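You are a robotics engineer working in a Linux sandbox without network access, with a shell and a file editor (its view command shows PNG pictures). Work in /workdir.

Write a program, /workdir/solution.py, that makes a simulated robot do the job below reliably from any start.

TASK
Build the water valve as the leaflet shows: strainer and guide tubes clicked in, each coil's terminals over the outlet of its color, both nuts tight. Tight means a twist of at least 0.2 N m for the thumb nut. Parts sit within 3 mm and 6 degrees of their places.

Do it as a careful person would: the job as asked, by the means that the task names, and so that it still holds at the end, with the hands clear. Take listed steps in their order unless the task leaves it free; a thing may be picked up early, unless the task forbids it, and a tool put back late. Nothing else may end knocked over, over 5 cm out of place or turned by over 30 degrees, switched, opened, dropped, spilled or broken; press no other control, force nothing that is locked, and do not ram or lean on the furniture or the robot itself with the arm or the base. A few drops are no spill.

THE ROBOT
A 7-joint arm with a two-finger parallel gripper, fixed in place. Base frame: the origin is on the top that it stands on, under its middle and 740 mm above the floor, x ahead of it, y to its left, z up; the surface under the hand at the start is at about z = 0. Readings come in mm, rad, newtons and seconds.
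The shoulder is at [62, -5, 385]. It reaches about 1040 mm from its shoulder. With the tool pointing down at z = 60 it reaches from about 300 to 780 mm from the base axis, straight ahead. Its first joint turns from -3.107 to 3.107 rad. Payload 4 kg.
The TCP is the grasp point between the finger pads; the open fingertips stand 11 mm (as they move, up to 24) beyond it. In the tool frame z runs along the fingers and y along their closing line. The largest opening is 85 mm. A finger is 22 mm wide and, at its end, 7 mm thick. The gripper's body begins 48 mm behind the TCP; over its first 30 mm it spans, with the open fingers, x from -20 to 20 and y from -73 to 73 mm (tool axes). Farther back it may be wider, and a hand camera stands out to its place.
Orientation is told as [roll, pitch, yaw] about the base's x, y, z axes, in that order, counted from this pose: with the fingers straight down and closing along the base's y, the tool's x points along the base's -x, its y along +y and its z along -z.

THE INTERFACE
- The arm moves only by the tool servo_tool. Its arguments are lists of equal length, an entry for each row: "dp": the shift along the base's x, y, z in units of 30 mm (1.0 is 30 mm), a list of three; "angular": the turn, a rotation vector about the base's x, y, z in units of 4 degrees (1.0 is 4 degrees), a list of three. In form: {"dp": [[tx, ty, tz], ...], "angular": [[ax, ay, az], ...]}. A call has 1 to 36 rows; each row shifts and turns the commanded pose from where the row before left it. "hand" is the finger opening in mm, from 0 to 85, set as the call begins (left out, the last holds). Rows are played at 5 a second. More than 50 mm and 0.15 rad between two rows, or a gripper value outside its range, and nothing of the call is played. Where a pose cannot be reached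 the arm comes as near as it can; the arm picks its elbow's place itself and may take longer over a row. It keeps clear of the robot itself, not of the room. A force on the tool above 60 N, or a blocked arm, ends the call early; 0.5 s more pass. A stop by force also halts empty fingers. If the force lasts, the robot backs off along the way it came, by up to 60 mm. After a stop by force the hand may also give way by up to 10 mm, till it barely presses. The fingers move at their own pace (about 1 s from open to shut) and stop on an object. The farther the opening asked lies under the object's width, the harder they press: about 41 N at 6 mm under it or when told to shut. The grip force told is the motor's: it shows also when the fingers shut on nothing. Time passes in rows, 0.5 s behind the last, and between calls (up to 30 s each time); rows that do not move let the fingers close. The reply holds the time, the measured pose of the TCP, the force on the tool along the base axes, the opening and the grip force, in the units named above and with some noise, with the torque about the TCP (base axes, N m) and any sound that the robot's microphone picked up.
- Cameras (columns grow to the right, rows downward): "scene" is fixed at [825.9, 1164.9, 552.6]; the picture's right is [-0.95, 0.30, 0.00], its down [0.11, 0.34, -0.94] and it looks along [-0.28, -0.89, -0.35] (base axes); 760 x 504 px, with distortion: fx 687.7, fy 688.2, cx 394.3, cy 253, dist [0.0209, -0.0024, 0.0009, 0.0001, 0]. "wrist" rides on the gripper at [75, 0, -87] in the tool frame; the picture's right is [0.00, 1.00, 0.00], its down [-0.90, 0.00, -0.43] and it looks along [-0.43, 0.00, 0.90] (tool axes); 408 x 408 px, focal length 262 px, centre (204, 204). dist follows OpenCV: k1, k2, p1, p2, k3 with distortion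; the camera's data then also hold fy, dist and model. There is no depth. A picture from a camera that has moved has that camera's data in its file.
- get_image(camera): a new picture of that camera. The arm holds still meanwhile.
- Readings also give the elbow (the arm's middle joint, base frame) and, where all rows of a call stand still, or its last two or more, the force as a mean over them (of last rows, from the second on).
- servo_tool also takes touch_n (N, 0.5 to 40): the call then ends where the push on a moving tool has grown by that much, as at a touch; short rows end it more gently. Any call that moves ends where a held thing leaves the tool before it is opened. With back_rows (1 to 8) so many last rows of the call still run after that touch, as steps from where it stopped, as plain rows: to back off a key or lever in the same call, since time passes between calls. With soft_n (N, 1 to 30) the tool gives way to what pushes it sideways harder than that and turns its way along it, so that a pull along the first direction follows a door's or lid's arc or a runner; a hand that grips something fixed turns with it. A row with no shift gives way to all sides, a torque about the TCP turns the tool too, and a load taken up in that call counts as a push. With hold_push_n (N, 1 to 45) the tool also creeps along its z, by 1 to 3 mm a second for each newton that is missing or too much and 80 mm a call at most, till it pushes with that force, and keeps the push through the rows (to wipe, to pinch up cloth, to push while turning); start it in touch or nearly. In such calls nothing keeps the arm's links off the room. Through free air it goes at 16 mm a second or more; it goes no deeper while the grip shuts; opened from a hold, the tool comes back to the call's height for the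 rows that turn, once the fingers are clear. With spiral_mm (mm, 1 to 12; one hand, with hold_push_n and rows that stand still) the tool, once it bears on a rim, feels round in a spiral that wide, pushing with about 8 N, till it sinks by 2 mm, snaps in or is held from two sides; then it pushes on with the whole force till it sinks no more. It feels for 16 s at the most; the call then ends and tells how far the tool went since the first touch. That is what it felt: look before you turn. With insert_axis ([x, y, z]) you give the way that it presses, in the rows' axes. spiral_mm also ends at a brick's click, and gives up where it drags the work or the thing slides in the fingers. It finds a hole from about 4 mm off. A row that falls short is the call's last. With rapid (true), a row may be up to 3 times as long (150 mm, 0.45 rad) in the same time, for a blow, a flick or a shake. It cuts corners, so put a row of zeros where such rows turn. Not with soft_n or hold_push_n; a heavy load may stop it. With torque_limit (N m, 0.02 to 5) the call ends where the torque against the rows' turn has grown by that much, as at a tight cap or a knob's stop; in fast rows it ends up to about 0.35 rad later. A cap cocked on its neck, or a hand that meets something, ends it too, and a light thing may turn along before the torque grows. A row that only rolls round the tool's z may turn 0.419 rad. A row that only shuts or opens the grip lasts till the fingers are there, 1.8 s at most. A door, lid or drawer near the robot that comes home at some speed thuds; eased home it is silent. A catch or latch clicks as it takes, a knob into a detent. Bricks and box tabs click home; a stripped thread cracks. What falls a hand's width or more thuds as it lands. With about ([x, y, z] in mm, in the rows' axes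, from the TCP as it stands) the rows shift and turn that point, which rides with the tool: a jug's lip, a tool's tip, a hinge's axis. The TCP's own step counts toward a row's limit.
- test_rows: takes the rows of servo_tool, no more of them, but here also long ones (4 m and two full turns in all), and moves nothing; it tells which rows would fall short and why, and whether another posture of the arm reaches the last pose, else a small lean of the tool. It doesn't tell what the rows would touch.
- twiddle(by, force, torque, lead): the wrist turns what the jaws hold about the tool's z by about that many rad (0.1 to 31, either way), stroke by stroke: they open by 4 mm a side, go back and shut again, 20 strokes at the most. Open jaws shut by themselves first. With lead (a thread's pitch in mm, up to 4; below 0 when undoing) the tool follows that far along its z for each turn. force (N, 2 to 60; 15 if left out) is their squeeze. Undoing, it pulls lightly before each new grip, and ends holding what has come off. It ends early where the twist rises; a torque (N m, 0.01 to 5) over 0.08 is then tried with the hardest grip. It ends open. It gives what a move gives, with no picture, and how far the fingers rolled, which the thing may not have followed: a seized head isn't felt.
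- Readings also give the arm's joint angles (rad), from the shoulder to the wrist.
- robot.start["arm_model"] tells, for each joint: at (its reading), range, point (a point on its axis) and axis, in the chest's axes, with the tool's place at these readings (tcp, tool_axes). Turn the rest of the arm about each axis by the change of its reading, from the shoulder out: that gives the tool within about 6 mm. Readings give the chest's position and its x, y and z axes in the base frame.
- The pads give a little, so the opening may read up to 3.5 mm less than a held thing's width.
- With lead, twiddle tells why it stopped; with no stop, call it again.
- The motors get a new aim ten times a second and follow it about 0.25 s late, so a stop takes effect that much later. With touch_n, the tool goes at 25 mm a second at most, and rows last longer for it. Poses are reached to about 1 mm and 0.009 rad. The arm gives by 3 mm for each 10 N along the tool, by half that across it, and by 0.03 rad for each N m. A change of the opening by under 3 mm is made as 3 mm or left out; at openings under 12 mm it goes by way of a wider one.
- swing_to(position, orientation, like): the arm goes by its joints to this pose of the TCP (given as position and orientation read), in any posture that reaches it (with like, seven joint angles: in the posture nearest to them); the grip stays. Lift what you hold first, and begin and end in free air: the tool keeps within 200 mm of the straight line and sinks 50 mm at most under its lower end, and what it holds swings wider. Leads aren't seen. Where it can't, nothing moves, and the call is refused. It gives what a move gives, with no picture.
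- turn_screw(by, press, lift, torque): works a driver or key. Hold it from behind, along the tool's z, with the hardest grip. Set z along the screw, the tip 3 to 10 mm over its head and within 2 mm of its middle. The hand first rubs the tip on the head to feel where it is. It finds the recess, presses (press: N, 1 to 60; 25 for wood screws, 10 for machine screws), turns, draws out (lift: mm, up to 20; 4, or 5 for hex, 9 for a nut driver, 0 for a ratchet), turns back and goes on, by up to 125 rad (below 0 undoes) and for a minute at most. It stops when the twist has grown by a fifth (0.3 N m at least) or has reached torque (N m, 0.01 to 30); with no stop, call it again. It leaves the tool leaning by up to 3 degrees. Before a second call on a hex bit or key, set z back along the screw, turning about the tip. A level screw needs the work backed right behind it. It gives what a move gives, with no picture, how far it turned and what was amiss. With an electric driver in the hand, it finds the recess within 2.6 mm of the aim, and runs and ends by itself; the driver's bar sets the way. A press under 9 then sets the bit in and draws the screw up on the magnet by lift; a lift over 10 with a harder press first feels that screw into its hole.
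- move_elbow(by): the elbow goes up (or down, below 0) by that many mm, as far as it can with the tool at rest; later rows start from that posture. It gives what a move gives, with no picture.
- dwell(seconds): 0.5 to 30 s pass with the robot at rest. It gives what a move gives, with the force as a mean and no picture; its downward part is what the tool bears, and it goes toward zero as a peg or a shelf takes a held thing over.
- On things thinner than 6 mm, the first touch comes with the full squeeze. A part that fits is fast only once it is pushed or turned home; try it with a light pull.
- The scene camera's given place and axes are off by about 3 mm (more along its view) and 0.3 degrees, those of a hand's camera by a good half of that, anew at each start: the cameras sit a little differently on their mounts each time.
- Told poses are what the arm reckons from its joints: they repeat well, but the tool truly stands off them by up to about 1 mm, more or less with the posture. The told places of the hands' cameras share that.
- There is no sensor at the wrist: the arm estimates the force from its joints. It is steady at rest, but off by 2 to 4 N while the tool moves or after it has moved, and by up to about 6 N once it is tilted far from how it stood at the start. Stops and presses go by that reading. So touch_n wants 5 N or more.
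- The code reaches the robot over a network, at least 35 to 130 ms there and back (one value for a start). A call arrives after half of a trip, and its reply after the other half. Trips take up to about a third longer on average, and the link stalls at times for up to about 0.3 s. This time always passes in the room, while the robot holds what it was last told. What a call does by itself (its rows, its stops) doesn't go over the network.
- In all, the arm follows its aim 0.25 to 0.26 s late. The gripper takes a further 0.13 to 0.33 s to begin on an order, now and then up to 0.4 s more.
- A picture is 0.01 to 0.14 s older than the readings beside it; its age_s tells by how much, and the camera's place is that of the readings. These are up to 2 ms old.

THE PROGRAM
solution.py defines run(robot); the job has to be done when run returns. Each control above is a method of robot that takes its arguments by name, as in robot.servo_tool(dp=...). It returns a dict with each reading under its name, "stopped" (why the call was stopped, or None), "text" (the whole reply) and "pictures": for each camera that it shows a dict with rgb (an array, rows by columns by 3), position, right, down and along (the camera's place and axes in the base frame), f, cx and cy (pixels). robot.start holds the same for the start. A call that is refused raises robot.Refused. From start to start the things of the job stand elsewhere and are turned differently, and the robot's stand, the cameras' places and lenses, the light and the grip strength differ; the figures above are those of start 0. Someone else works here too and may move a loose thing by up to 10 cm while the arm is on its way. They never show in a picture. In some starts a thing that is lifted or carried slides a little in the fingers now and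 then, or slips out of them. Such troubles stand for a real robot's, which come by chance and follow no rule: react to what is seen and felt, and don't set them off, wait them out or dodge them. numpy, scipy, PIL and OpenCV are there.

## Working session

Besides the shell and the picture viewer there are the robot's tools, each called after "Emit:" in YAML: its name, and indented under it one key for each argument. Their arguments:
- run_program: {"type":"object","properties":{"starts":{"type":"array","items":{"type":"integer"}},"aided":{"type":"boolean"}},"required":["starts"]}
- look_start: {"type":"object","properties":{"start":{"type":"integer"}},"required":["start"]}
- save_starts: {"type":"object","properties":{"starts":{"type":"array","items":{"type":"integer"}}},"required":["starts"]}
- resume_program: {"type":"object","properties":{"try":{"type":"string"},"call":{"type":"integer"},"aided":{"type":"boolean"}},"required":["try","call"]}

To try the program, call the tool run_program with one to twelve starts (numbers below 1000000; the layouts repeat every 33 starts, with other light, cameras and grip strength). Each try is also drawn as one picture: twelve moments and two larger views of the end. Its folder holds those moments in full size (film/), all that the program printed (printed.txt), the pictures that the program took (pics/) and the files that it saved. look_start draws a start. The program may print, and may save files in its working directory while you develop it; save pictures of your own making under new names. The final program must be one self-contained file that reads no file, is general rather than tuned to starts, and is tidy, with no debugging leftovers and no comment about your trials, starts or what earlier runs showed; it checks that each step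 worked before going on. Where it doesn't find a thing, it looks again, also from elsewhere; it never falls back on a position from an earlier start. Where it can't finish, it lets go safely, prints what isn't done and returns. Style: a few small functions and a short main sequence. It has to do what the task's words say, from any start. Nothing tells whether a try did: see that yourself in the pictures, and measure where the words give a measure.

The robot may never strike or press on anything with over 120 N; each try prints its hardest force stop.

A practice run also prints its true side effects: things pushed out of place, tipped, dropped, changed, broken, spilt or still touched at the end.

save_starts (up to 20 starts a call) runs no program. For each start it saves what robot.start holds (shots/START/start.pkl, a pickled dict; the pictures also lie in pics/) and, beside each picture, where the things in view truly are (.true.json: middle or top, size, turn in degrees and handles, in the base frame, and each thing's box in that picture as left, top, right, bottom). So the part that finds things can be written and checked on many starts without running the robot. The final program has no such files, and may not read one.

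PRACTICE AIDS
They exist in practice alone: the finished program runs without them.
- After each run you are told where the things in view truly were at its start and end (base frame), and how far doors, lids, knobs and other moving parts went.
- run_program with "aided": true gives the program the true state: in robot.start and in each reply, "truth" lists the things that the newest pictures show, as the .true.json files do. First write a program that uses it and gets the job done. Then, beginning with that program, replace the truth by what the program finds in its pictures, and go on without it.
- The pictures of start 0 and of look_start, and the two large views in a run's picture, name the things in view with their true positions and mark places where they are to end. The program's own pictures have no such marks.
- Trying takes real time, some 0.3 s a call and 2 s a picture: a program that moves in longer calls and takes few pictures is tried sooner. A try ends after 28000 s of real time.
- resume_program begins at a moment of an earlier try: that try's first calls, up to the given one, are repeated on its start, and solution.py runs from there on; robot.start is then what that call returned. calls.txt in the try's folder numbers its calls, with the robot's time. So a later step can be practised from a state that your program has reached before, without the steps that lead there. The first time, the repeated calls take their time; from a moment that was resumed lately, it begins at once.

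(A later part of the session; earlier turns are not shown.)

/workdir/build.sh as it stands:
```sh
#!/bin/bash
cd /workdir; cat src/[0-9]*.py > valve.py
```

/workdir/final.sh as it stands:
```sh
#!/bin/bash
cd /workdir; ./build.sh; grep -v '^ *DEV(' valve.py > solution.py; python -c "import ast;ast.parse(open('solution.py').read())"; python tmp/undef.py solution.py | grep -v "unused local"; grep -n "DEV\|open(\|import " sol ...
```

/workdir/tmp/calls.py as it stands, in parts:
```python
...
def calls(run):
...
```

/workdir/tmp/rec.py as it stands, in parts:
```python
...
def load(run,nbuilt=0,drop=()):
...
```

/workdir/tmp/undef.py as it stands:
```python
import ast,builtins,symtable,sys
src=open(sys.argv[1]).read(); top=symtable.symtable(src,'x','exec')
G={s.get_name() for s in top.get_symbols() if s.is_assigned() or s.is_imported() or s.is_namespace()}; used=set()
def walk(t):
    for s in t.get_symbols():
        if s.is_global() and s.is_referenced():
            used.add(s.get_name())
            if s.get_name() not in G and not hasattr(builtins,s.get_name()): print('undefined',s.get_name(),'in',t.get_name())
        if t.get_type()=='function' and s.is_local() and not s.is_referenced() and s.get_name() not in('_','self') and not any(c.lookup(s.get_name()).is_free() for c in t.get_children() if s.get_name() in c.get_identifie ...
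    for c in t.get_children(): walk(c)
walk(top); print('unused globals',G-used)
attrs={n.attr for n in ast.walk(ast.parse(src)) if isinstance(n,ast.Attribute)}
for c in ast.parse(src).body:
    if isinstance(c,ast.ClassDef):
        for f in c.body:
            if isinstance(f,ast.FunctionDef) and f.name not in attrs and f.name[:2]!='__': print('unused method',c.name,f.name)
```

```bash
cd /workdir && cat src/40_find.py src/60_survey.py
```

```text
# ---------------------------------------------------------------- finding things

def best_shifts(guesses, view, shifts, others=(), blur=1.0, spacing=3.0):
    """The guesses, each shifted to where its edges lie best on the picture's; those that explain most come first."""
    tried = []
    for guess in guesses:
        scores, _, count = edge_scores(guess, view, others, apply(turn(Z * heading(guess.pose[:, 0])), shifts), blur, spacing)
        offset = apply(turn(Z * heading(guess.pose[:, 0])), shifts[scores.argmax()])
        tried.append(((scores.max() - 0.15) * count, guess.moved(offset)))
    return [thing for gain, thing in sorted(tried, key=lambda entry: -entry[0]) if gain > 0]


def clearest(things, view, play):
    """Refines the things and gives the one that fits best, if it fits well."""
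    fitted = [refine(thing, [view], play)[0] for thing in things]
    rated = [(np.sqrt(share) * scores[0], thing) for thing in fitted for scores, share, _ in [edge_scores(thing, view)]]
    score, thing = max(rated, key=lambda entry: entry[0], default=(0, None))
    return thing if score > 0.3 else None


def find_valve(view):
    """Tries the valve's body at every blue or green spot, taking that for one of its outlets."""
    red, green, blue = np.log(view.smooth + 20).transpose(2, 0, 1)
    masks = {"green": green - np.maximum(red, blue) > 0.08, "blue": (blue - red > 0.4) & (blue > green)}
    guesses = [Thing("valve", shift(*spot[:2]) @ turn(Z * yaw) @ shift(-SEATS[colour], 39))
               for colour, mask in masks.items() for spot in view.ground(blobs(mask), 17) if 150 < norm(spot[:2]) < 850
               for yaw in rad(np.arange(0, 360, 5))]
    facing = [guess for guess in guesses if guess.pose[:3, 1] @ unit(guess.pose[:3, 3]) > -0.1]
    return clearest(best_shifts(facing, view, square(9, 3))[:6], view, slack(10, 10, yaw=5))


def find_near(thing, view, reach, step, angle):
    """Looks for a large thing about a guess of its pose, so many mm and degrees to either side."""
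    guesses = [thing.moved(0, Z * yaw) for yaw in rad(np.arange(-angle, angle + 1, 2))]
    return clearest(best_shifts(guesses, view, square(reach, step), blur=1.2)[:2], view, slack(10, 10, yaw=5))


def toppled(part):
    """Whether it is a plunger on its side. Its bright end then mirrors the table, and only the black tip tells its way."""
    return part.kind == "plunger" and part.tilt > 1


def paint_score(part, view, others):
    """How well the picture has the part's colours where the part would show them."""
    shares = []
    for paint, points in part.shape.paints[:1 if toppled(part) else None]:
        points = apply(part.pose, points)
        points = points[view.sees(points, [part, *others])]
        if len(points) > 5:
            shares.append(sample(view.paints[paint], view.project(points)).mean())
    return np.mean(shares) if shares else 0.3


def match(part, view, others, leeway=0):
    """How well a part matches a picture, within some leeway, and how much that picture has to say about it."""
    size = view.pixel_size(part.middle)
    if size > 2.2 or not view.sees(apply(part.pose, part.shape.skin[::40])).any():
        return 0.0, 0.0
    shifts = square(leeway, 0.7 * size)
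    scores, share, _ = edge_scores(part, view, others, shifts)
    paint = paint_score(part.moved(shifts[scores.argmax()]), view, others)
    return scores.max() * (0.3 + 0.7 * ramp(paint, 0, 0.6)), ramp(share, 0.3, 1) ** 2 / max(size, 0.7) ** 2


@functools.cache
def resting(kind, tilt):
    """The part's pose as it rests over the origin with its axis tilted by so many degrees."""
    pose = turn(X * rad(tilt))
    lowest = apply(pose @ turn(Z * np.pi), SHAPES[kind].skin)[:, 2].min()
    return shift(*-apply(pose, SHAPES[kind].middle)[:2], -lowest) @ pose


def has_heading(part):
    return part.kind in ("yoke", "holder") or "coil" in part.kind or 0.1 < part.tilt < 3


def spots(view, kind, known, fallen):
    """Pixels, the likeliest first, with this colour and with edges in several directions, outside the known things."""
    free = view.free.copy()
    for thing in known:
        on_plate = thing.kind in ("valve", "holder") and SHAPES[kind].size < 25
        view.cover(free, thing.shape.pieces[int(on_plate):], thing.pose, 3)
    paints = {paint for paint, _ in SHAPES[kind].paints} if fallen and PARTS[kind].paint else {PARTS[kind].paint}
    colour = functools.reduce(np.maximum, (view.paints.get(paint, 1) for paint in paints))
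    field = view.edge_field(0) * (ramp(norm(view.edge_field(0), axis=2), 0.25, 0.6) * free)[..., None]
    size = 4 / view.pixel_size(view.ground(view.centre, 0))
    corner = cv2.GaussianBlur(norm(field, axis=2), (0, 0), size) - norm(cv2.GaussianBlur(field, (0, 0), size), axis=2)
    level = cv2.GaussianBlur(corner * free * colour, (0, 0), size)
    while level.max() > 0.025:
        pixel = cv2.minMaxLoc(level)[3]
        cv2.circle(level, pixel, round(5 * size), 0, -1)
        yield np.array(pixel)


def collide(one, other):
    return min(clearance(one.skin[::4], [other], 1), clearance(other.skin[::4], [one], 1)) < -2.5


def overlap(one, other):
    """Whether two things claim the same room. A doubtful one must also keep out of a larger loose one's bounds."""
    small, large = sorted((one, other), key=lambda thing: thing.shape.size)
    if norm(small.middle - large.middle) > small.shape.size + large.shape.size:
        return False
    doubtful = small.kind == large.kind or small.evidence < 0.25 and large.evidence > 0
    return doubtful and large.shape.bounds.distance(apply(inv(large.pose), small.middle)) < 0 or collide(small, large)


class Bench:
    """What is known of the things on the table."""

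    def __init__(self, valve, leaflet):
        self.valve, self.built, self.tight, self.loose = valve, {}, set(), []
        self.room = [leaflet, Thing("prop", leaflet.pose), Thing("wall", leaflet.pose),
                     Thing("stand", np.eye(4)), Thing("mast", np.eye(4))]
        self.guesses, self.views, self.fallen = [], [], set()
        self.propped = None  # a kind of part that is looked for at every tilt, as it may lean on something
        # The field is watched in wide cells on the table and in small ones on the valve, which want a closer look.
        wide = apply(valve.pose, square(600, 40)) * (1, 1, 0) + Z * 15
        wide = np.array([cell for cell in wide[self.within(wide, 0.94)] if clearance(cell[None], self.room) > 10])
        small = apply(valve.pose, [(x, y, 0) for x in range(-108, 109, 18) for y in range(-54, 73, 18)])
        self.cells = np.vstack([wide, small + np.outer(self.floor(small) + 5, Z)])
        self.near = np.repeat([370, 240], [len(wide), len(small)])
        self.unseen = np.repeat([1, 0.25], [len(wide), len(small)])

    @property
    def assembly(self):
        return [self.valve, *self.built.values()]

    @property
    def things(self):
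        return self.assembly + self.room + self.loose

    def within(self, points, share=1.0):
        """Whether points lie in the field about the valve in which parts are looked for, or in its inner share."""
        return norm(apply(inv(self.valve.pose), points)[..., :2] / (560, 390), 4, axis=-1) < share

    def besides(self, part):
        return [thing for thing in self.things if thing is not part and (thing not in self.loose or not overlap(thing, part))]

    def floor(self, points):
        """The height of the table, the valve or the holder's plate under each of the points."""
        heights = np.zeros(len(points))
        for thing in self.assembly + [part for part in self.loose if part.kind == "holder"]:
            for piece in thing.shape.pieces[:1 if thing.kind == "holder" else None]:
                pose = thing.pose @ piece.pose
                z = apply(pose, piece.hull)[:, 2]
                over = piece.distance(apply(inv(pose), points * (1, 1, 0) + Z * z.mean())) <= 0
                heights = np.maximum(heights, over * z.max())
        return heights

    def coverage(self, camera):
        """How well a camera shows each cell of the field."""
        seen = camera.sees(self.cells, self.assembly + self.room)
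        return seen * ramp(norm(self.cells - camera.eye, axis=1) / self.near, 1.45, 1)

    def weigh(self, part, view):
        score, weight = match(part, view, self.besides(part), leeway=3)
        part.evidence = min(part.evidence + weight * (score - PARTS[part.kind].least), 0.6)
        return score

    def rests(self, view, kind, pixel):
        """The ways in which a part of this kind may rest at this pixel, but for its heading."""
        spec, heights = PARTS[kind], np.arange(0, 100 if kind in self.fallen else 5, 1.5)
        tilts = spec.tilts[:None if kind in self.fallen else spec.usual]
        for tilt in sorted({*tilts, *range(22, 180, 23)}) if kind == self.propped else tilts:
            rolls = np.linspace(76, 284, 7) if "coil" in kind and tilt not in (0, 115, 180) else [0]
            parts = [Thing(kind, resting(kind, tilt) @ turn(Z * roll)) for roll in rad(rolls)]
            under = self.floor(view.ground(pixel, heights[:, None] + parts[0].middle[2])) * (kind != "holder")
            for floor in set(under[abs(under - heights) < 1].round()) or [0]:
                yield [part.moved((*view.ground(pixel, part.middle[2] + floor)[:2], floor)) for part in parts], floor

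    def search(self, view, kind, pixel):
        """The best match near this pixel for each way in which a part of this kind may rest."""
        for parts, floor in self.rests(view, kind, pixel):
            size, others = view.pixel_size(parts[0].middle), self.assembly if kind in self.fallen else ()
            others = [thing for thing in others if norm(thing.middle - parts[0].middle) < thing.shape.size + 30]
            if SHAPES[kind].size > 50:
                shifts = np.array([(x, y, 0) for x in np.arange(-96, 97, 4) for y in np.arange(-21, 22, 3)])
                guesses = [parts[0].moved(0, Z * yaw) for yaw in rad(np.arange(0, 180 if kind == "yoke" else 360, 4))]
                guesses = best_shifts(guesses, view, shifts, blur=1.5, spacing=7)[:3]
                guesses = best_shifts(guesses, view, square(3, size))
            else:
                yaws = rad(np.arange(0, 360 if has_heading(parts[0]) else 1, 15))
                guesses = [part.moved(0, Z * yaw) for part in parts for yaw in yaws]
                guesses = best_shifts(guesses, view, square(16, max(1.7 * size, 1.5)))
            for guess in guesses[:1]:
                step = (self.floor(guess.middle[None])[0] - floor) * (kind != "holder")
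                guess = guess.moved(Z * step * (abs(step) < 5))
                play = slack(4, 4, 1, 6, 6, 8) if kind == self.propped else slack(4, 4, yaw=8 * has_heading(guess))
                yield refine(guess, [view], play, others)[0]

    def choose(self):
        """Keeps the guesses that explain most and leave each other room."""
        self.guesses = [guess for guess in self.guesses if guess.evidence > -0.3 and self.unbuilt(guess.kind)]
        self.loose = []
        for guess in sorted(self.guesses, key=lambda guess: -guess.evidence * guess.shape.size):
            if guess.evidence > 0.01 and not any(overlap(guess, part) for part in self.loose):
                self.loose.append(guess)

    def unbuilt(self, kind):
        return PARTS[kind].count - sum(step.kind == kind for step in self.built)

    def missing(self, kind, evidence=0.2):
        return self.unbuilt(kind) - sum(part.kind == kind and part.evidence > evidence for part in self.loose)

    def hint(self, kind):
        """The best guess of this kind at a place where nothing is known to be, or None."""
        known = [part for part in self.loose if part.evidence > 0.06]
        hints = [guess for guess in self.guesses if guess.kind == kind and guess.evidence > 0.02
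                 and not any((overlap if part.kind == kind else collide)(guess, part) for part in known)]
        return max(hints, key=lambda guess: guess.evidence, default=None)

    def take_in(self, view):
        """Weighs what is known against a new picture, and looks for further parts in it."""
        view = view.without(self.assembly)
        self.views = self.views[-12:] + [view]
        self.unseen *= 0.2 ** self.coverage(view)
        scores = {guess: self.weigh(guess, view) for guess in self.guesses}
        self.choose()
        for kind in PARTS:
            fallen = kind in self.fallen
            known = [part for part in self.loose if part.evidence > 0.2 or scores.get(part, 1) > PARTS[part.kind].least + 0.1]
            known = [part for part in known if part.kind != "holder"] if fallen else known + self.assembly
            for pixel in itertools.islice(spots(view, kind, known + self.room, fallen), 12 * (self.missing(kind) > 0)):
                place, fresh = view.ground(pixel, 12), [p for p in self.loose if p.kind == kind and p not in scores]
                if view.pixel_size(place) < 2 and self.within(place, 1 + 0.3 * fallen) and clearance(place[None], fresh, 20) > 15:
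                    for part in self.search(view, kind, pixel):
                        if not any(overlap(part, thing) for thing in self.assembly + self.room):
                            self.consider(part, view)
            if fallen and self.missing(kind) > 0:
                self.try_seats(kind, view)

    def try_seats(self, kind, view):
        """Looks whether a part has fallen right into an empty place of its kind."""
        for step in STEPS:
            if step.kind == kind and step not in self.built:
                part = Thing(kind, raised(self.valve.pose @ shift(*step.place), PROUD.get(kind, 0)))
                guesses = [part.moved(0, Z * yaw) for yaw in rad(range(0, 360 if "coil" in kind else 1, 10))]
                for guess in best_shifts(guesses, view, square(1, 1), self.assembly)[:1]:
                    self.consider(guess, view)

    def consider(self, part, view):
        score, weight = match(part, view, self.besides(part))
        if weight and score > PARTS[part.kind].least - 0.04:
            part.evidence = -0.1 * (part.kind == self.propped)  # among so many poses, some match by chance
            for earlier in self.views:
                self.weigh(part, earlier)
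            self.guesses.append(part)
            self.choose()

    def forget(self, part):
        """Drops a part that leaves its place, and the pictures that show it there."""
        self.guesses = [guess for guess in self.guesses if guess is not part and not overlap(guess, part)]
        self.views = []
        self.choose()

    def lose(self, part):
        """Notes that a part is to be looked for about the place where it was."""
        self.forget(part)
        self.unseen += 3 * np.exp(-(norm((self.cells - part.middle)[:, :2], axis=1) / 130) ** 2)

    def add(self, part):
        part.evidence = 0.3
        self.guesses.append(part)
        self.choose()


# ---------------------------------------------------------------- looking round

def overhead(arm, point, height, spin):
    """The tool straight down at a height over a point, spun from where the last joint is at its middle."""
    return shift(*point[:2], height) @ turn(Z * (heading(point - arm.joints.shoulder) + spin + np.pi)) @ DOWN


def go_to_any(arm, poses, things):
    """Takes the empty hand to the first of the poses that it can get to, and opens it wide there."""
    ways = (arm.plan(pose, hand_skin(arm.width), things) for pose in poses
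            if arm.joints.within_reach(pose) and clearance(apply(pose, hand_skin(85)), things) > 12)
    arm.travel(next(filter(None, ways), None), hand=85)


def wide_views(arm):
    """Pictures of the whole table: the fixed camera's and the hand's, at first from where it is and then from elsewhere."""
    yield View(arm.robot.start["pictures"]["scene"])
    yield arm.view(arm.robot.start["pictures"]["wrist"])
    for bearing in rad([0, 35, -35, -70, 65]):
        point = arm.joints.shoulder + apply(turn(Z * bearing), X * 370)
        with contextlib.suppress(Trouble):
            go_to_any(arm, [overhead(arm, point, 350, spin) for spin in (2.6, -2.6)], [Thing("mast", np.eye(4))])
        yield View(arm.robot.get_image(camera="scene")["pictures"]["scene"])
        yield arm.view()


def find_room(arm):
    """The valve and the leaflet, roughly."""
    valve = None
    for view in wide_views(arm):
        valve = find_valve(view) or valve
        leaflet = valve and find_near(Thing("leaflet", valve.pose @ shift(y=195)), view, 160, 4, 24)
        if leaflet:
            return valve, leaflet
    raise Hopeless("the valve and its leaflet were not found")


def set_up(arm):
    """Finds the valve and the leaflet, and learns from the valve how the hand's camera truly sits."""
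    valve, leaflet = find_room(arm)
    things, views, fits = Bench(valve, leaflet).things, [], []
    away = valve.middle - arm.joints.shoulder
    over = arm.joints.shoulder + away * max(1, 280 / norm(away[:2]))
    for spin in np.array([2, 0, -2, -1, 1]) * np.sign(arm.angles[6]):
        if len(fits) < 3:
            with contextlib.suppress(Trouble):
                go_to_any(arm, [overhead(arm, over, height, spin) for height in (150, 200)], things)
                views.append(arm.view())
                fits += filter(None, [find_near(valve, views[-1], 90, 2, 4)])
    if not fits:
        raise Hopeless("the hand's camera does not show the valve")
    middle = fits[0].moved(np.mean([fit.middle for fit in fits], axis=0) - fits[0].middle)
    close, arm.offset = refine(middle, views, slack(10, 10, yaw=3), reaches=(5, 3, 2, 1.5, 1.5, 1.5),
                               mount=slack(2, 2, 2, 0.3, 0.3, 0.3))
    bench = Bench(close, Thing("leaflet", close.pose @ inv(valve.pose) @ leaflet.pose))
    views = [view.at(view.pose @ arm.offset) for view in views]
    table = [bench.cells[(bench.coverage(view) > 0.5) & (bench.floor(bench.cells) == 0)] * (1, 1, 0) for view in views]
    arm.wood = np.median(np.vstack([sample(view.chroma, view.project(points)) for view, points in zip(views, table)]), 0)
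    for view in views:
        view.tell_paints(arm.wood)
        bench.take_in(view)
    return bench


def survey(arm, bench, done):
    """Takes pictures where most of the field is still unseen, till `done`, which is told how much the next would show."""
    poses = [overhead(arm, point, 230 if near > 300 else 140, spin)
             for point, near in zip(bench.cells[::5], bench.near[::5]) for spin in np.arange(-2.5, 2.6, 1)]
    poses = [pose for pose in poses if arm.joints.within_reach(pose)
             and clearance(apply(pose, hand_skin(85)[::5]), bench.assembly + bench.room) > 25]
    view = arm.view()
    bench.take_in(view)
    camera = inv(arm.pose) @ view.pose
    gains = np.array([bench.coverage(view.at(pose @ camera)) for pose in poses])
    for _ in range(16):
        gain = gains @ bench.unseen
        if done(gain.max()):
            return
        best = np.argsort(-gain / [1 + way_cost(arm, arm.pose, pose) for pose in poses])[:60]
        with contextlib.suppress(Trouble):
            go_to_any(arm, [poses[i] for i in best], bench.things)
        bench.take_in(arm.view())


def all_found(bench, gain):
    return gain < 3 or gain < 14 and all(bench.missing(kind, 0.06) <= 0 for kind in PARTS)


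def look_down(arm, bench, point):
    """A picture of a point from as nearly straight above as the arm can get."""
    tools = [overhead(arm, point, 0, spin) @ turn(Y * lean) for spin in np.arange(-2.75, 2.8, 0.5) for lean in (0, 0.25, 0.5)]
    tools = sorted((shift(*Z * 180 - apply(tool, arm.eye)) @ tool for tool in tools),
                   key=lambda tool: way_cost(arm, arm.pose, shift(*point) @ tool))
    slants = [turn(unit(np.cross(Z, point)) * angle) for angle in (0, 0.25, -0.25, 0.5, -0.5, 0.8)]
    go_to_any(arm, [shift(*point) @ slant @ tool for slant in slants for tool in tools], bench.things)
    return arm.view()


def side_views(arm, bench, point):
    """Close pictures of a point of the valve, from one side after another."""
    for spin in np.array([2.4, 0.8, -0.8, -2.4]) * np.sign(arm.angles[6]):
        tools = [overhead(arm, point, height, spin) @ turn(Y * lean) for height in (135, 180) for lean in (0, 0.3, -0.3)]
        with contextlib.suppress(Trouble):
            go_to_any(arm, tools, bench.things)
            yield arm.view()


def relocate(bench, part, view, from_above=False):
    """The part as a close picture shows it, or None where it is not about its place. Headings are told from above."""
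    others = bench.besides(part)
    view = view.without([thing for thing in bench.assembly if thing is not part], [part] if part in bench.loose else [])
    yaws = range(0, 360, 4) if from_above else [0] if "coil" in part.kind and part in bench.loose else range(-12, 13, 4)
    guesses = [part.moved(0, Z * yaw) for yaw in rad(yaws if has_heading(part) else [0])]
    guesses = best_shifts(guesses, view, square(9, 1), others)[:2]
    plays = [(slack(2, 2, 2, 5, 5, 5), 0.06)]
    if part.tilt < 0.02:
        plays.append((slack(2, 2, 0.3, yaw=4 * has_heading(part)), 0))
    fits = [(refine(guess, [view], play, others)[0], doubt) for guess in guesses for play, doubt in plays]
    if part.tilt < 0.02 and part not in bench.assembly:  # what is all but upright stands flat on its ground
        fits = [(fit, doubt) for fit, doubt in fits if not doubt or fit.tilt > 0.1]
    open_minded = from_above if part.kind == "plunger" else part.kind in bench.fallen
    if open_minded:
        firm = [thing for thing in others if thing in bench.assembly or thing.kind == "holder"]
        fits += [(fit, 0.05) for fit in bench.search(view, part.kind, view.project(part.middle))
                 if not any(overlap(fit, thing) for thing in firm)]
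        fits += [(refine(fit.moved(0, Z * np.pi), [view], slack(2, 2, yaw=4), others)[0], doubt)
                 for fit, doubt in fits if toppled(fit)]
    gains = {}
    for fit, doubt in fits:
        fit.score = match(fit, view, others)[0]
        gains[fit] = (fit.score - doubt - 0.2) * edge_scores(fit, view, others)[2]
        for earlier in bench.views[-1:] if open_minded and part.kind != "plunger" else ():
            gains[fit] += max(match(fit, earlier, others, leeway=2)[0] - 0.25, 0) * edge_scores(fit, earlier, others)[2]
    found = max(gains, key=gains.get, default=None)
    return found if found and found.score > 0.7 * PARTS[part.kind].least else None


def find_in_hand(bench, part, tool, view, squash):
    """The held part as the picture shows it. It may have slid or tipped between the pads, and a soft one is squashed."""
    axes, rated, view = tool[:3, :3].T, [], view.without(bench.assembly)
    pinched = inv(part.pose) @ tool @ np.diag([1, squash, 1, 1]) @ inv(tool) @ part.pose
    aside = 1 if part.kind == "plunger" else 5  # between the pads a plunger shows too little to tell more
    slides = np.array([(x, 0, z) for x in np.arange(-aside, aside + 0.1, 0.5) for z in range(-2, 13, 2)])
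    for pitch in range(-15, 16, 3):
        guess = Thing(part.kind, part.pose @ pinched).moved(0, axes[1] * rad(pitch))
        scores, _, count = edge_scores(guess, view, bench.things, slides @ axes)
        scores = scores - (abs(slides) @ (0.15, 0, 0.2) + 0.2 * abs(pitch)) / np.sqrt(count + 1)
        rated.append((scores.max(), guess.moved(slides[scores.argmax()] @ axes)))
    play = np.vstack([slack(0.7, 0.3, 0.3, 0.3, 0.7) @ np.kron(np.eye(2), axes),
                      np.append(0 * Z, part.pose[:3, 2] * (0.1 if "coil" in part.kind else 0.01 * has_heading(part)))])
    found = refine(max(rated, key=lambda pair: pair[0])[1], [view], play, bench.things, (5, 3, 2, 1.5, 1.5))[0]
    found, doubt = Thing(part.kind, found.pose @ inv(pinched)), 0.5 + 4 * (1 - squash)
    return found.moved(-axes[0] * np.clip((found.middle - part.middle) @ axes[0], -doubt, doubt))
```

```bash
cd /workdir && export PYTHONPATH=$PYTHONPATH:tmp; cat tmp/calls.py; cat tmp/mont.py; python tmp/calls.py 034_start1049 150 800 | cut -c1-3000 | head -30
```

```text
import sys,glob,os
def calls(run):
    pics=iter(sorted(int(os.path.basename(f)[:-10]) for f in glob.glob(f'/workdir/runs/{run}/pics/*.png'))[2:])
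    out=[];last=0
    for l in open(f'/workdir/runs/{run}/calls.txt'):
        w=l.split()
        if not w or not w[0].isdigit(): continue
        t=float(w[1]); k=w[3]
        out.append((int(w[0]),t,t-last,k,next(pics,None) if k=='get_image' else None)); last=t
    return out
if __name__=='__main__':
    a,b=int(sys.argv[2]),int(sys.argv[3])
    print(' '.join((f'\n[{n} pic{p}]' if p else f'{"W" if k=="swing_to" else "T" if k=="twiddle" else ""}{d:.1f}') for n,t,d,k,p in calls(sys.argv[1]) if a<=n<=b))
import os,sys,cv2,numpy as np,glob
run=sys.argv[1]; ns=[int(x) for x in sys.argv[2].split(',')]
x0,y0,x1,y1=[int(v) for v in sys.argv[3].split(',')] if len(sys.argv)>3 else (0,0,408,408)
z=float(sys.argv[4]) if len(sys.argv)>4 else 1; cols=int(sys.argv[5]) if len(sys.argv)>5 else 4
ims=[]
for n in ns:
    im=cv2.imread(f'/workdir/runs/{run}/pics/{n:03d}_wrist.png')[y0:y1,x0:x1]
    im=(255*(im/255.)**float(os.environ.get("G",1))).astype(np.uint8); im=cv2.resize(im,None,fx=z,fy=z,interpolation=cv2.INTER_CUBIC); cv2.putText(im,str(n),(4,16),0,0.55,(0,255,255),2); ims.append(im)
while len(ims)%cols: ims.append(0*ims[0])
cv2.imwrite('/workdir/tmp/a.png',np.vstack([np.hstack(ims[i:i+cols]) for i in range(0,len(ims),cols)]))
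W2.6 0.9 
[152 pic180] W4.9 0.8 
[155 pic184] W5.2 0.8 
[158 pic187] W5.8 0.9 
[161 pic190] W5.1 0.9 
[164 pic194] W2.3 0.8 
[167 pic197] W6.7 0.8 
[170 pic200] W7.2 0.8 
[173 pic204] W3.9 0.8 
[176 pic207] W5.9 W4.9 0.9 
[180 pic211] W4.7 W4.1 0.8 
[184 pic216] 
[185 pic217] 3.0 W3.9 1.0 
[189 pic221] 3.1 W1.4 0.8 
[193 pic225] 1.7 2.2 5.6 3.9 
[198 pic231] 1.1 1.2 1.2 1.0 2.5 5.6 1.3 1.0 
[207 pic241] 
[208 pic242] 3.5 W6.1 1.4 
[212 pic246] 
[213 pic247] W4.8 0.8 
[216 pic250] W2.1 0.8 
[219 pic254] 
[220 pic255] W9.5 0.8 
[223 pic258] W8.2 0.8 
[226 pic261] 3.2 W2.6 1.2 
[230 pic266] 2.4 W1.7 1.5 
[234 pic270] 2.0 W1.6 1.3 
[238 pic274] 2.3 W1.7 1.0 
[242 pic278] 2.5 W1.7 1.2 
[246 pic283] 
```

View /workdir/runs/034_start1049/film.png

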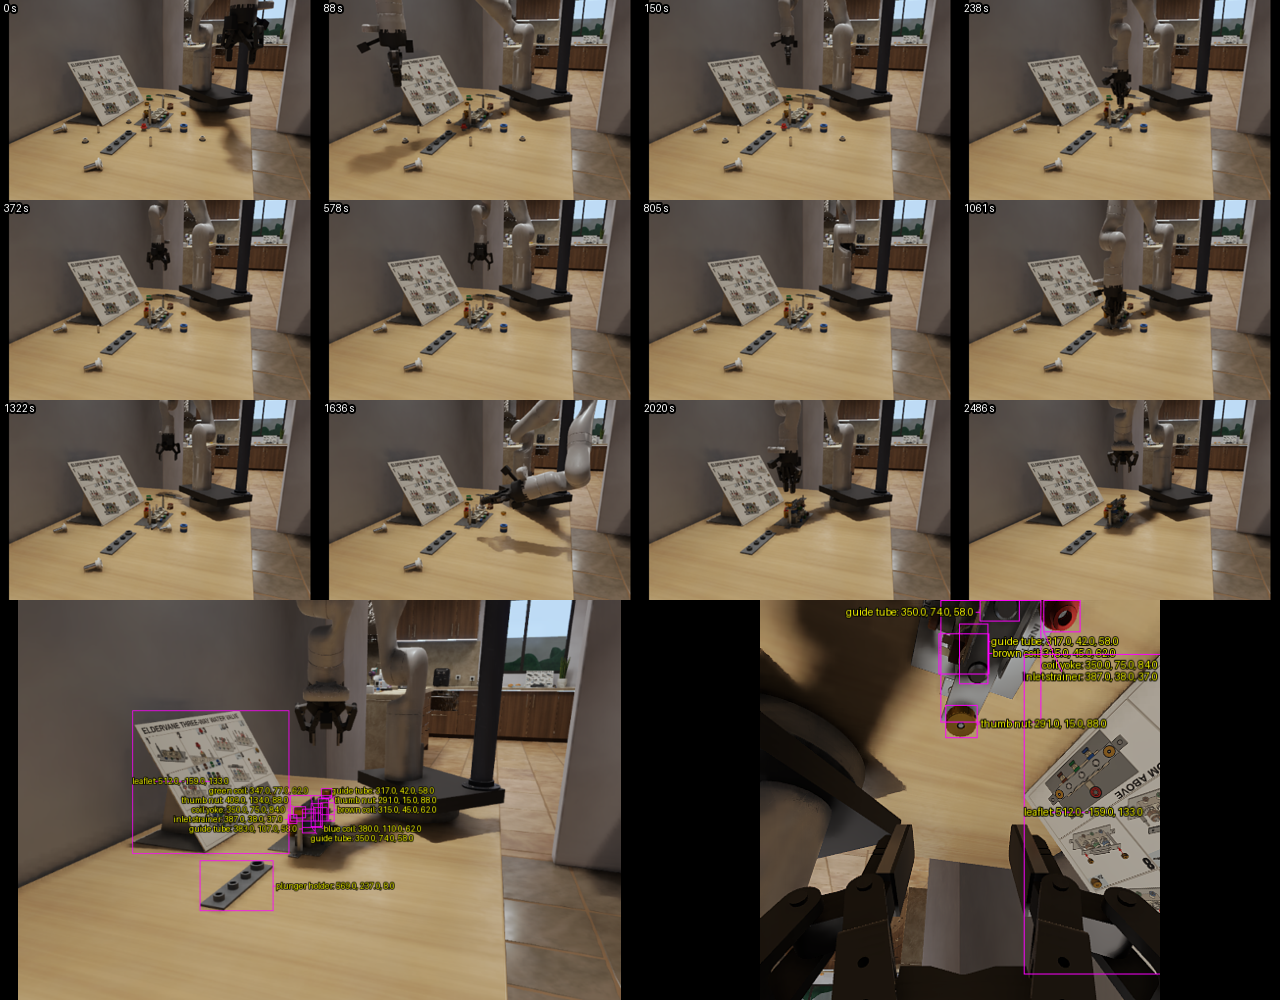

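```bash
cd /workdir && export PYTHONPATH=$PYTHONPATH:tmp; python - <<'E'
from calls import calls
import json,numpy as np
out=[]
C=calls('034_start1049')
seq=''
for n,t,d,k,p in C:
    if 120<=n<=760:
        if p:
            j=json.load(open(f'runs/034_start1049/pics/{p:03d}_wrist.json'))
            pos=np.array(j['position']); al=np.array(j['along']); g=pos-al*(pos[2]-10)/al[2]
            out.append(f"{p}{'*' if seq.count('s')>3 else ''}({g[0]:.0f},{g[1]:.0f},h{pos[2]:.0f})"); seq=''
        else: seq+='s' if k=='servo_tool' else ''
print(' '.join(out))
E
```

```text
147(408,63,h185) 152*(375,100,h191) 163*(367,92,h218) 167(474,305,h181) 174*(368,126,h292) 177(309,116,h227) 180(348,130,h228) 184(592,177,h318) 187(286,126,h228) 190(638,228,h318) 194(303,90,h227) 197(304,89,h228) 200(658,309,h316) 204(281,79,h228) 207(261,258,h318) 211(-61,-159,h317) 216(365,98,h222) 217(366,98,h222) 221(663,193,h196) 225(625,119,h182) 231*(356,84,h191) 241*(364,96,h219) 242(364,96,h219) 246(896,487,h180) 247(895,486,h179) 250(619,254,h318) 254(678,154,h317) 255(678,154,h317) 258(324,81,h227) 261(340,137,h201) 266(423,149,h179) 270(350,119,h196) 274(421,151,h179) 278(351,120,h197) 283(421,150,h179) 284(421,150,h179) 288(349,119,h196) 292(421,153,h184) 293(422,153,h185) 297(291,44,h226) 301(383,236,h317) 304(299,36,h227) 307(534,276,h318) 311(204,-164,h317) 314(144,-195,h318) 318(287,128,h227) 321(317,481,h316) 324(145,232,h317) 327(619,254,h318) 330(303,91,h227) 335(-60,-159,h317) 338(267,-193,h317) 341(282,79,h227) 344(476,429,h316) 347(645,190,h318) 351(525,20,h195) 352(525,20,h195) 355(611,108,h317) 358(406,81,h227) 362(610,110,h318) 365(340,21,h228) 368(344,115,h185) 369(344,115,h185) 372(342,117,h186) 377(397,164,h173) 385*(452,190,h180) 389(394,60,h227) 392(421,92,h185) 397(408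,169,h172) 405*(461,195,h180) 409(320,91,h226) 412(488,237,h318) 415(598,295,h318) 418(297,36,h227) 422(142,-195,h317) 426(261,258,h318) 429(400,456,h318) 432(678,154,h318) 435(304,89,h228) 438(275,-261,h318) 442(-7,-149,h317) 446(145,233,h318) 449(368,68,h227) 452(283,79,h227) 455(643,191,h318) 458(529,431,h317) 459(529,431,h317) 463(330,56,h228) 466(342,113,h196) 470(395,154,h146) 471(395,154,h147) 475(271,104,h227) 478(487,239,h317) 483(146,-201,h316) 486(299,36,h227) 489(679,155,h318) 492(261,258,h317) 495(282,78,h227) 498(146,-270,h316) 501(-8,-149,h318) 504(-60,-160,h318) 509(147,290,h318) 512(619,255,h319) 515(303,90,h227) 518(304,89,h228) 521(317,482,h318) 524(291,-132,h196) 525(291,-132,h196) 528(304,-117,h198) 533(376,-176,h171) 534(376,-177,h171) 538(304,90,h227) 541(478,359,h319) 544(639,228,h318) 547(349,230,h184) 551(407,173,h171) 560*(457,207,h180) 563(350,232,h184) 567(413,180,h170) 575*(467,214,h179) 578(427,253,h184) 583(412,179,h170) 593*(455,240,h200) 597(435,159,h192) 600(487,211,h200) 604(432,158,h191) 605(432,158,h190) 609(369,98,h227) 612(546,369,h317) 616(265,-193,h318) 621(262,258,h318) 624(281,77,h227) 627(611,111,h318) 632(100,-274,h317) 635(-8,-148,h317) 639(417,129,h228) 642(354,403,h317) 645(618,255,h317) 648(145,234,h318) 652(303,89,h228) 655(266,-193,h317) 658(-61,-161,h317) 664(434,398,h317) 665(434,397,h317) 668(330,55,h227) 671(644,191,h318) 674(194,-80,h318) 678(143,-193,h318) 681(287,126,h228) 684(211,262,h317) 687(618,254,h317) 690(679,153,h318) 693(374,60,h227) 696(199,-212,h318) 699(-7,-149,h317) 704(145,233,h317) 707(477,430,h316) 708(477,430,h317) 711(282,78,h227) 714(610,111,h317) 718(199,-210,h317) 721(263,-170,h197) 722(263,-170,h197) 725(298,35,h228) 729(201,243,h317) 733(144,-195,h318) 736(205,-164,h317) 740(568,335,h318) 743(639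,229,h317) 746(346,235,h185) 750(407,176,h128) 755*(464,320,h98) 761*(406,244,h184) 765(451,305,h183) 771*(477,276,h38) 779*(434,280,h197) 783(453,305,h182) 788*(306,40,h192) 797*(295,36,h219) 801(373,217,h101) 810*(456,223,h150) 818*(409,270,h179)
```

```bash
cd /workdir && G=0.7 python tmp/mont.py 034_start1049 261,266,270,292,368,377,397,470,551,583,597,750 0,0,408,408 0.8 4
```

```text
(no output)
```

View /workdir/tmp/a.png

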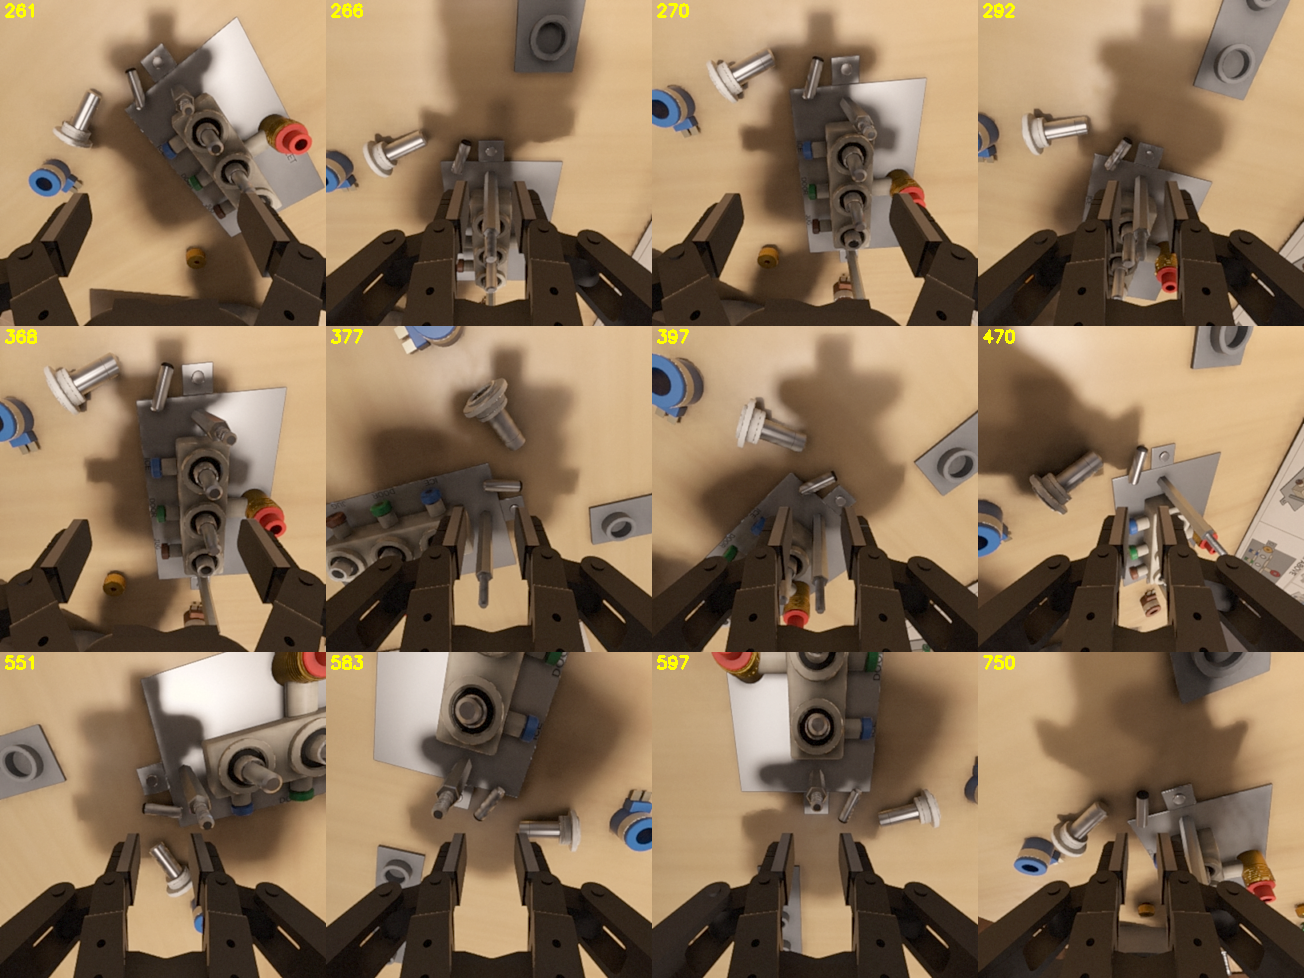

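```bash
cd /workdir && ./final.sh | tail -2 && cp solution.py old/final_041.py && rm -rf old/src_041 && cp -r src old/src_041
```

```text
 1881 11952 95035 solution.py
0
```

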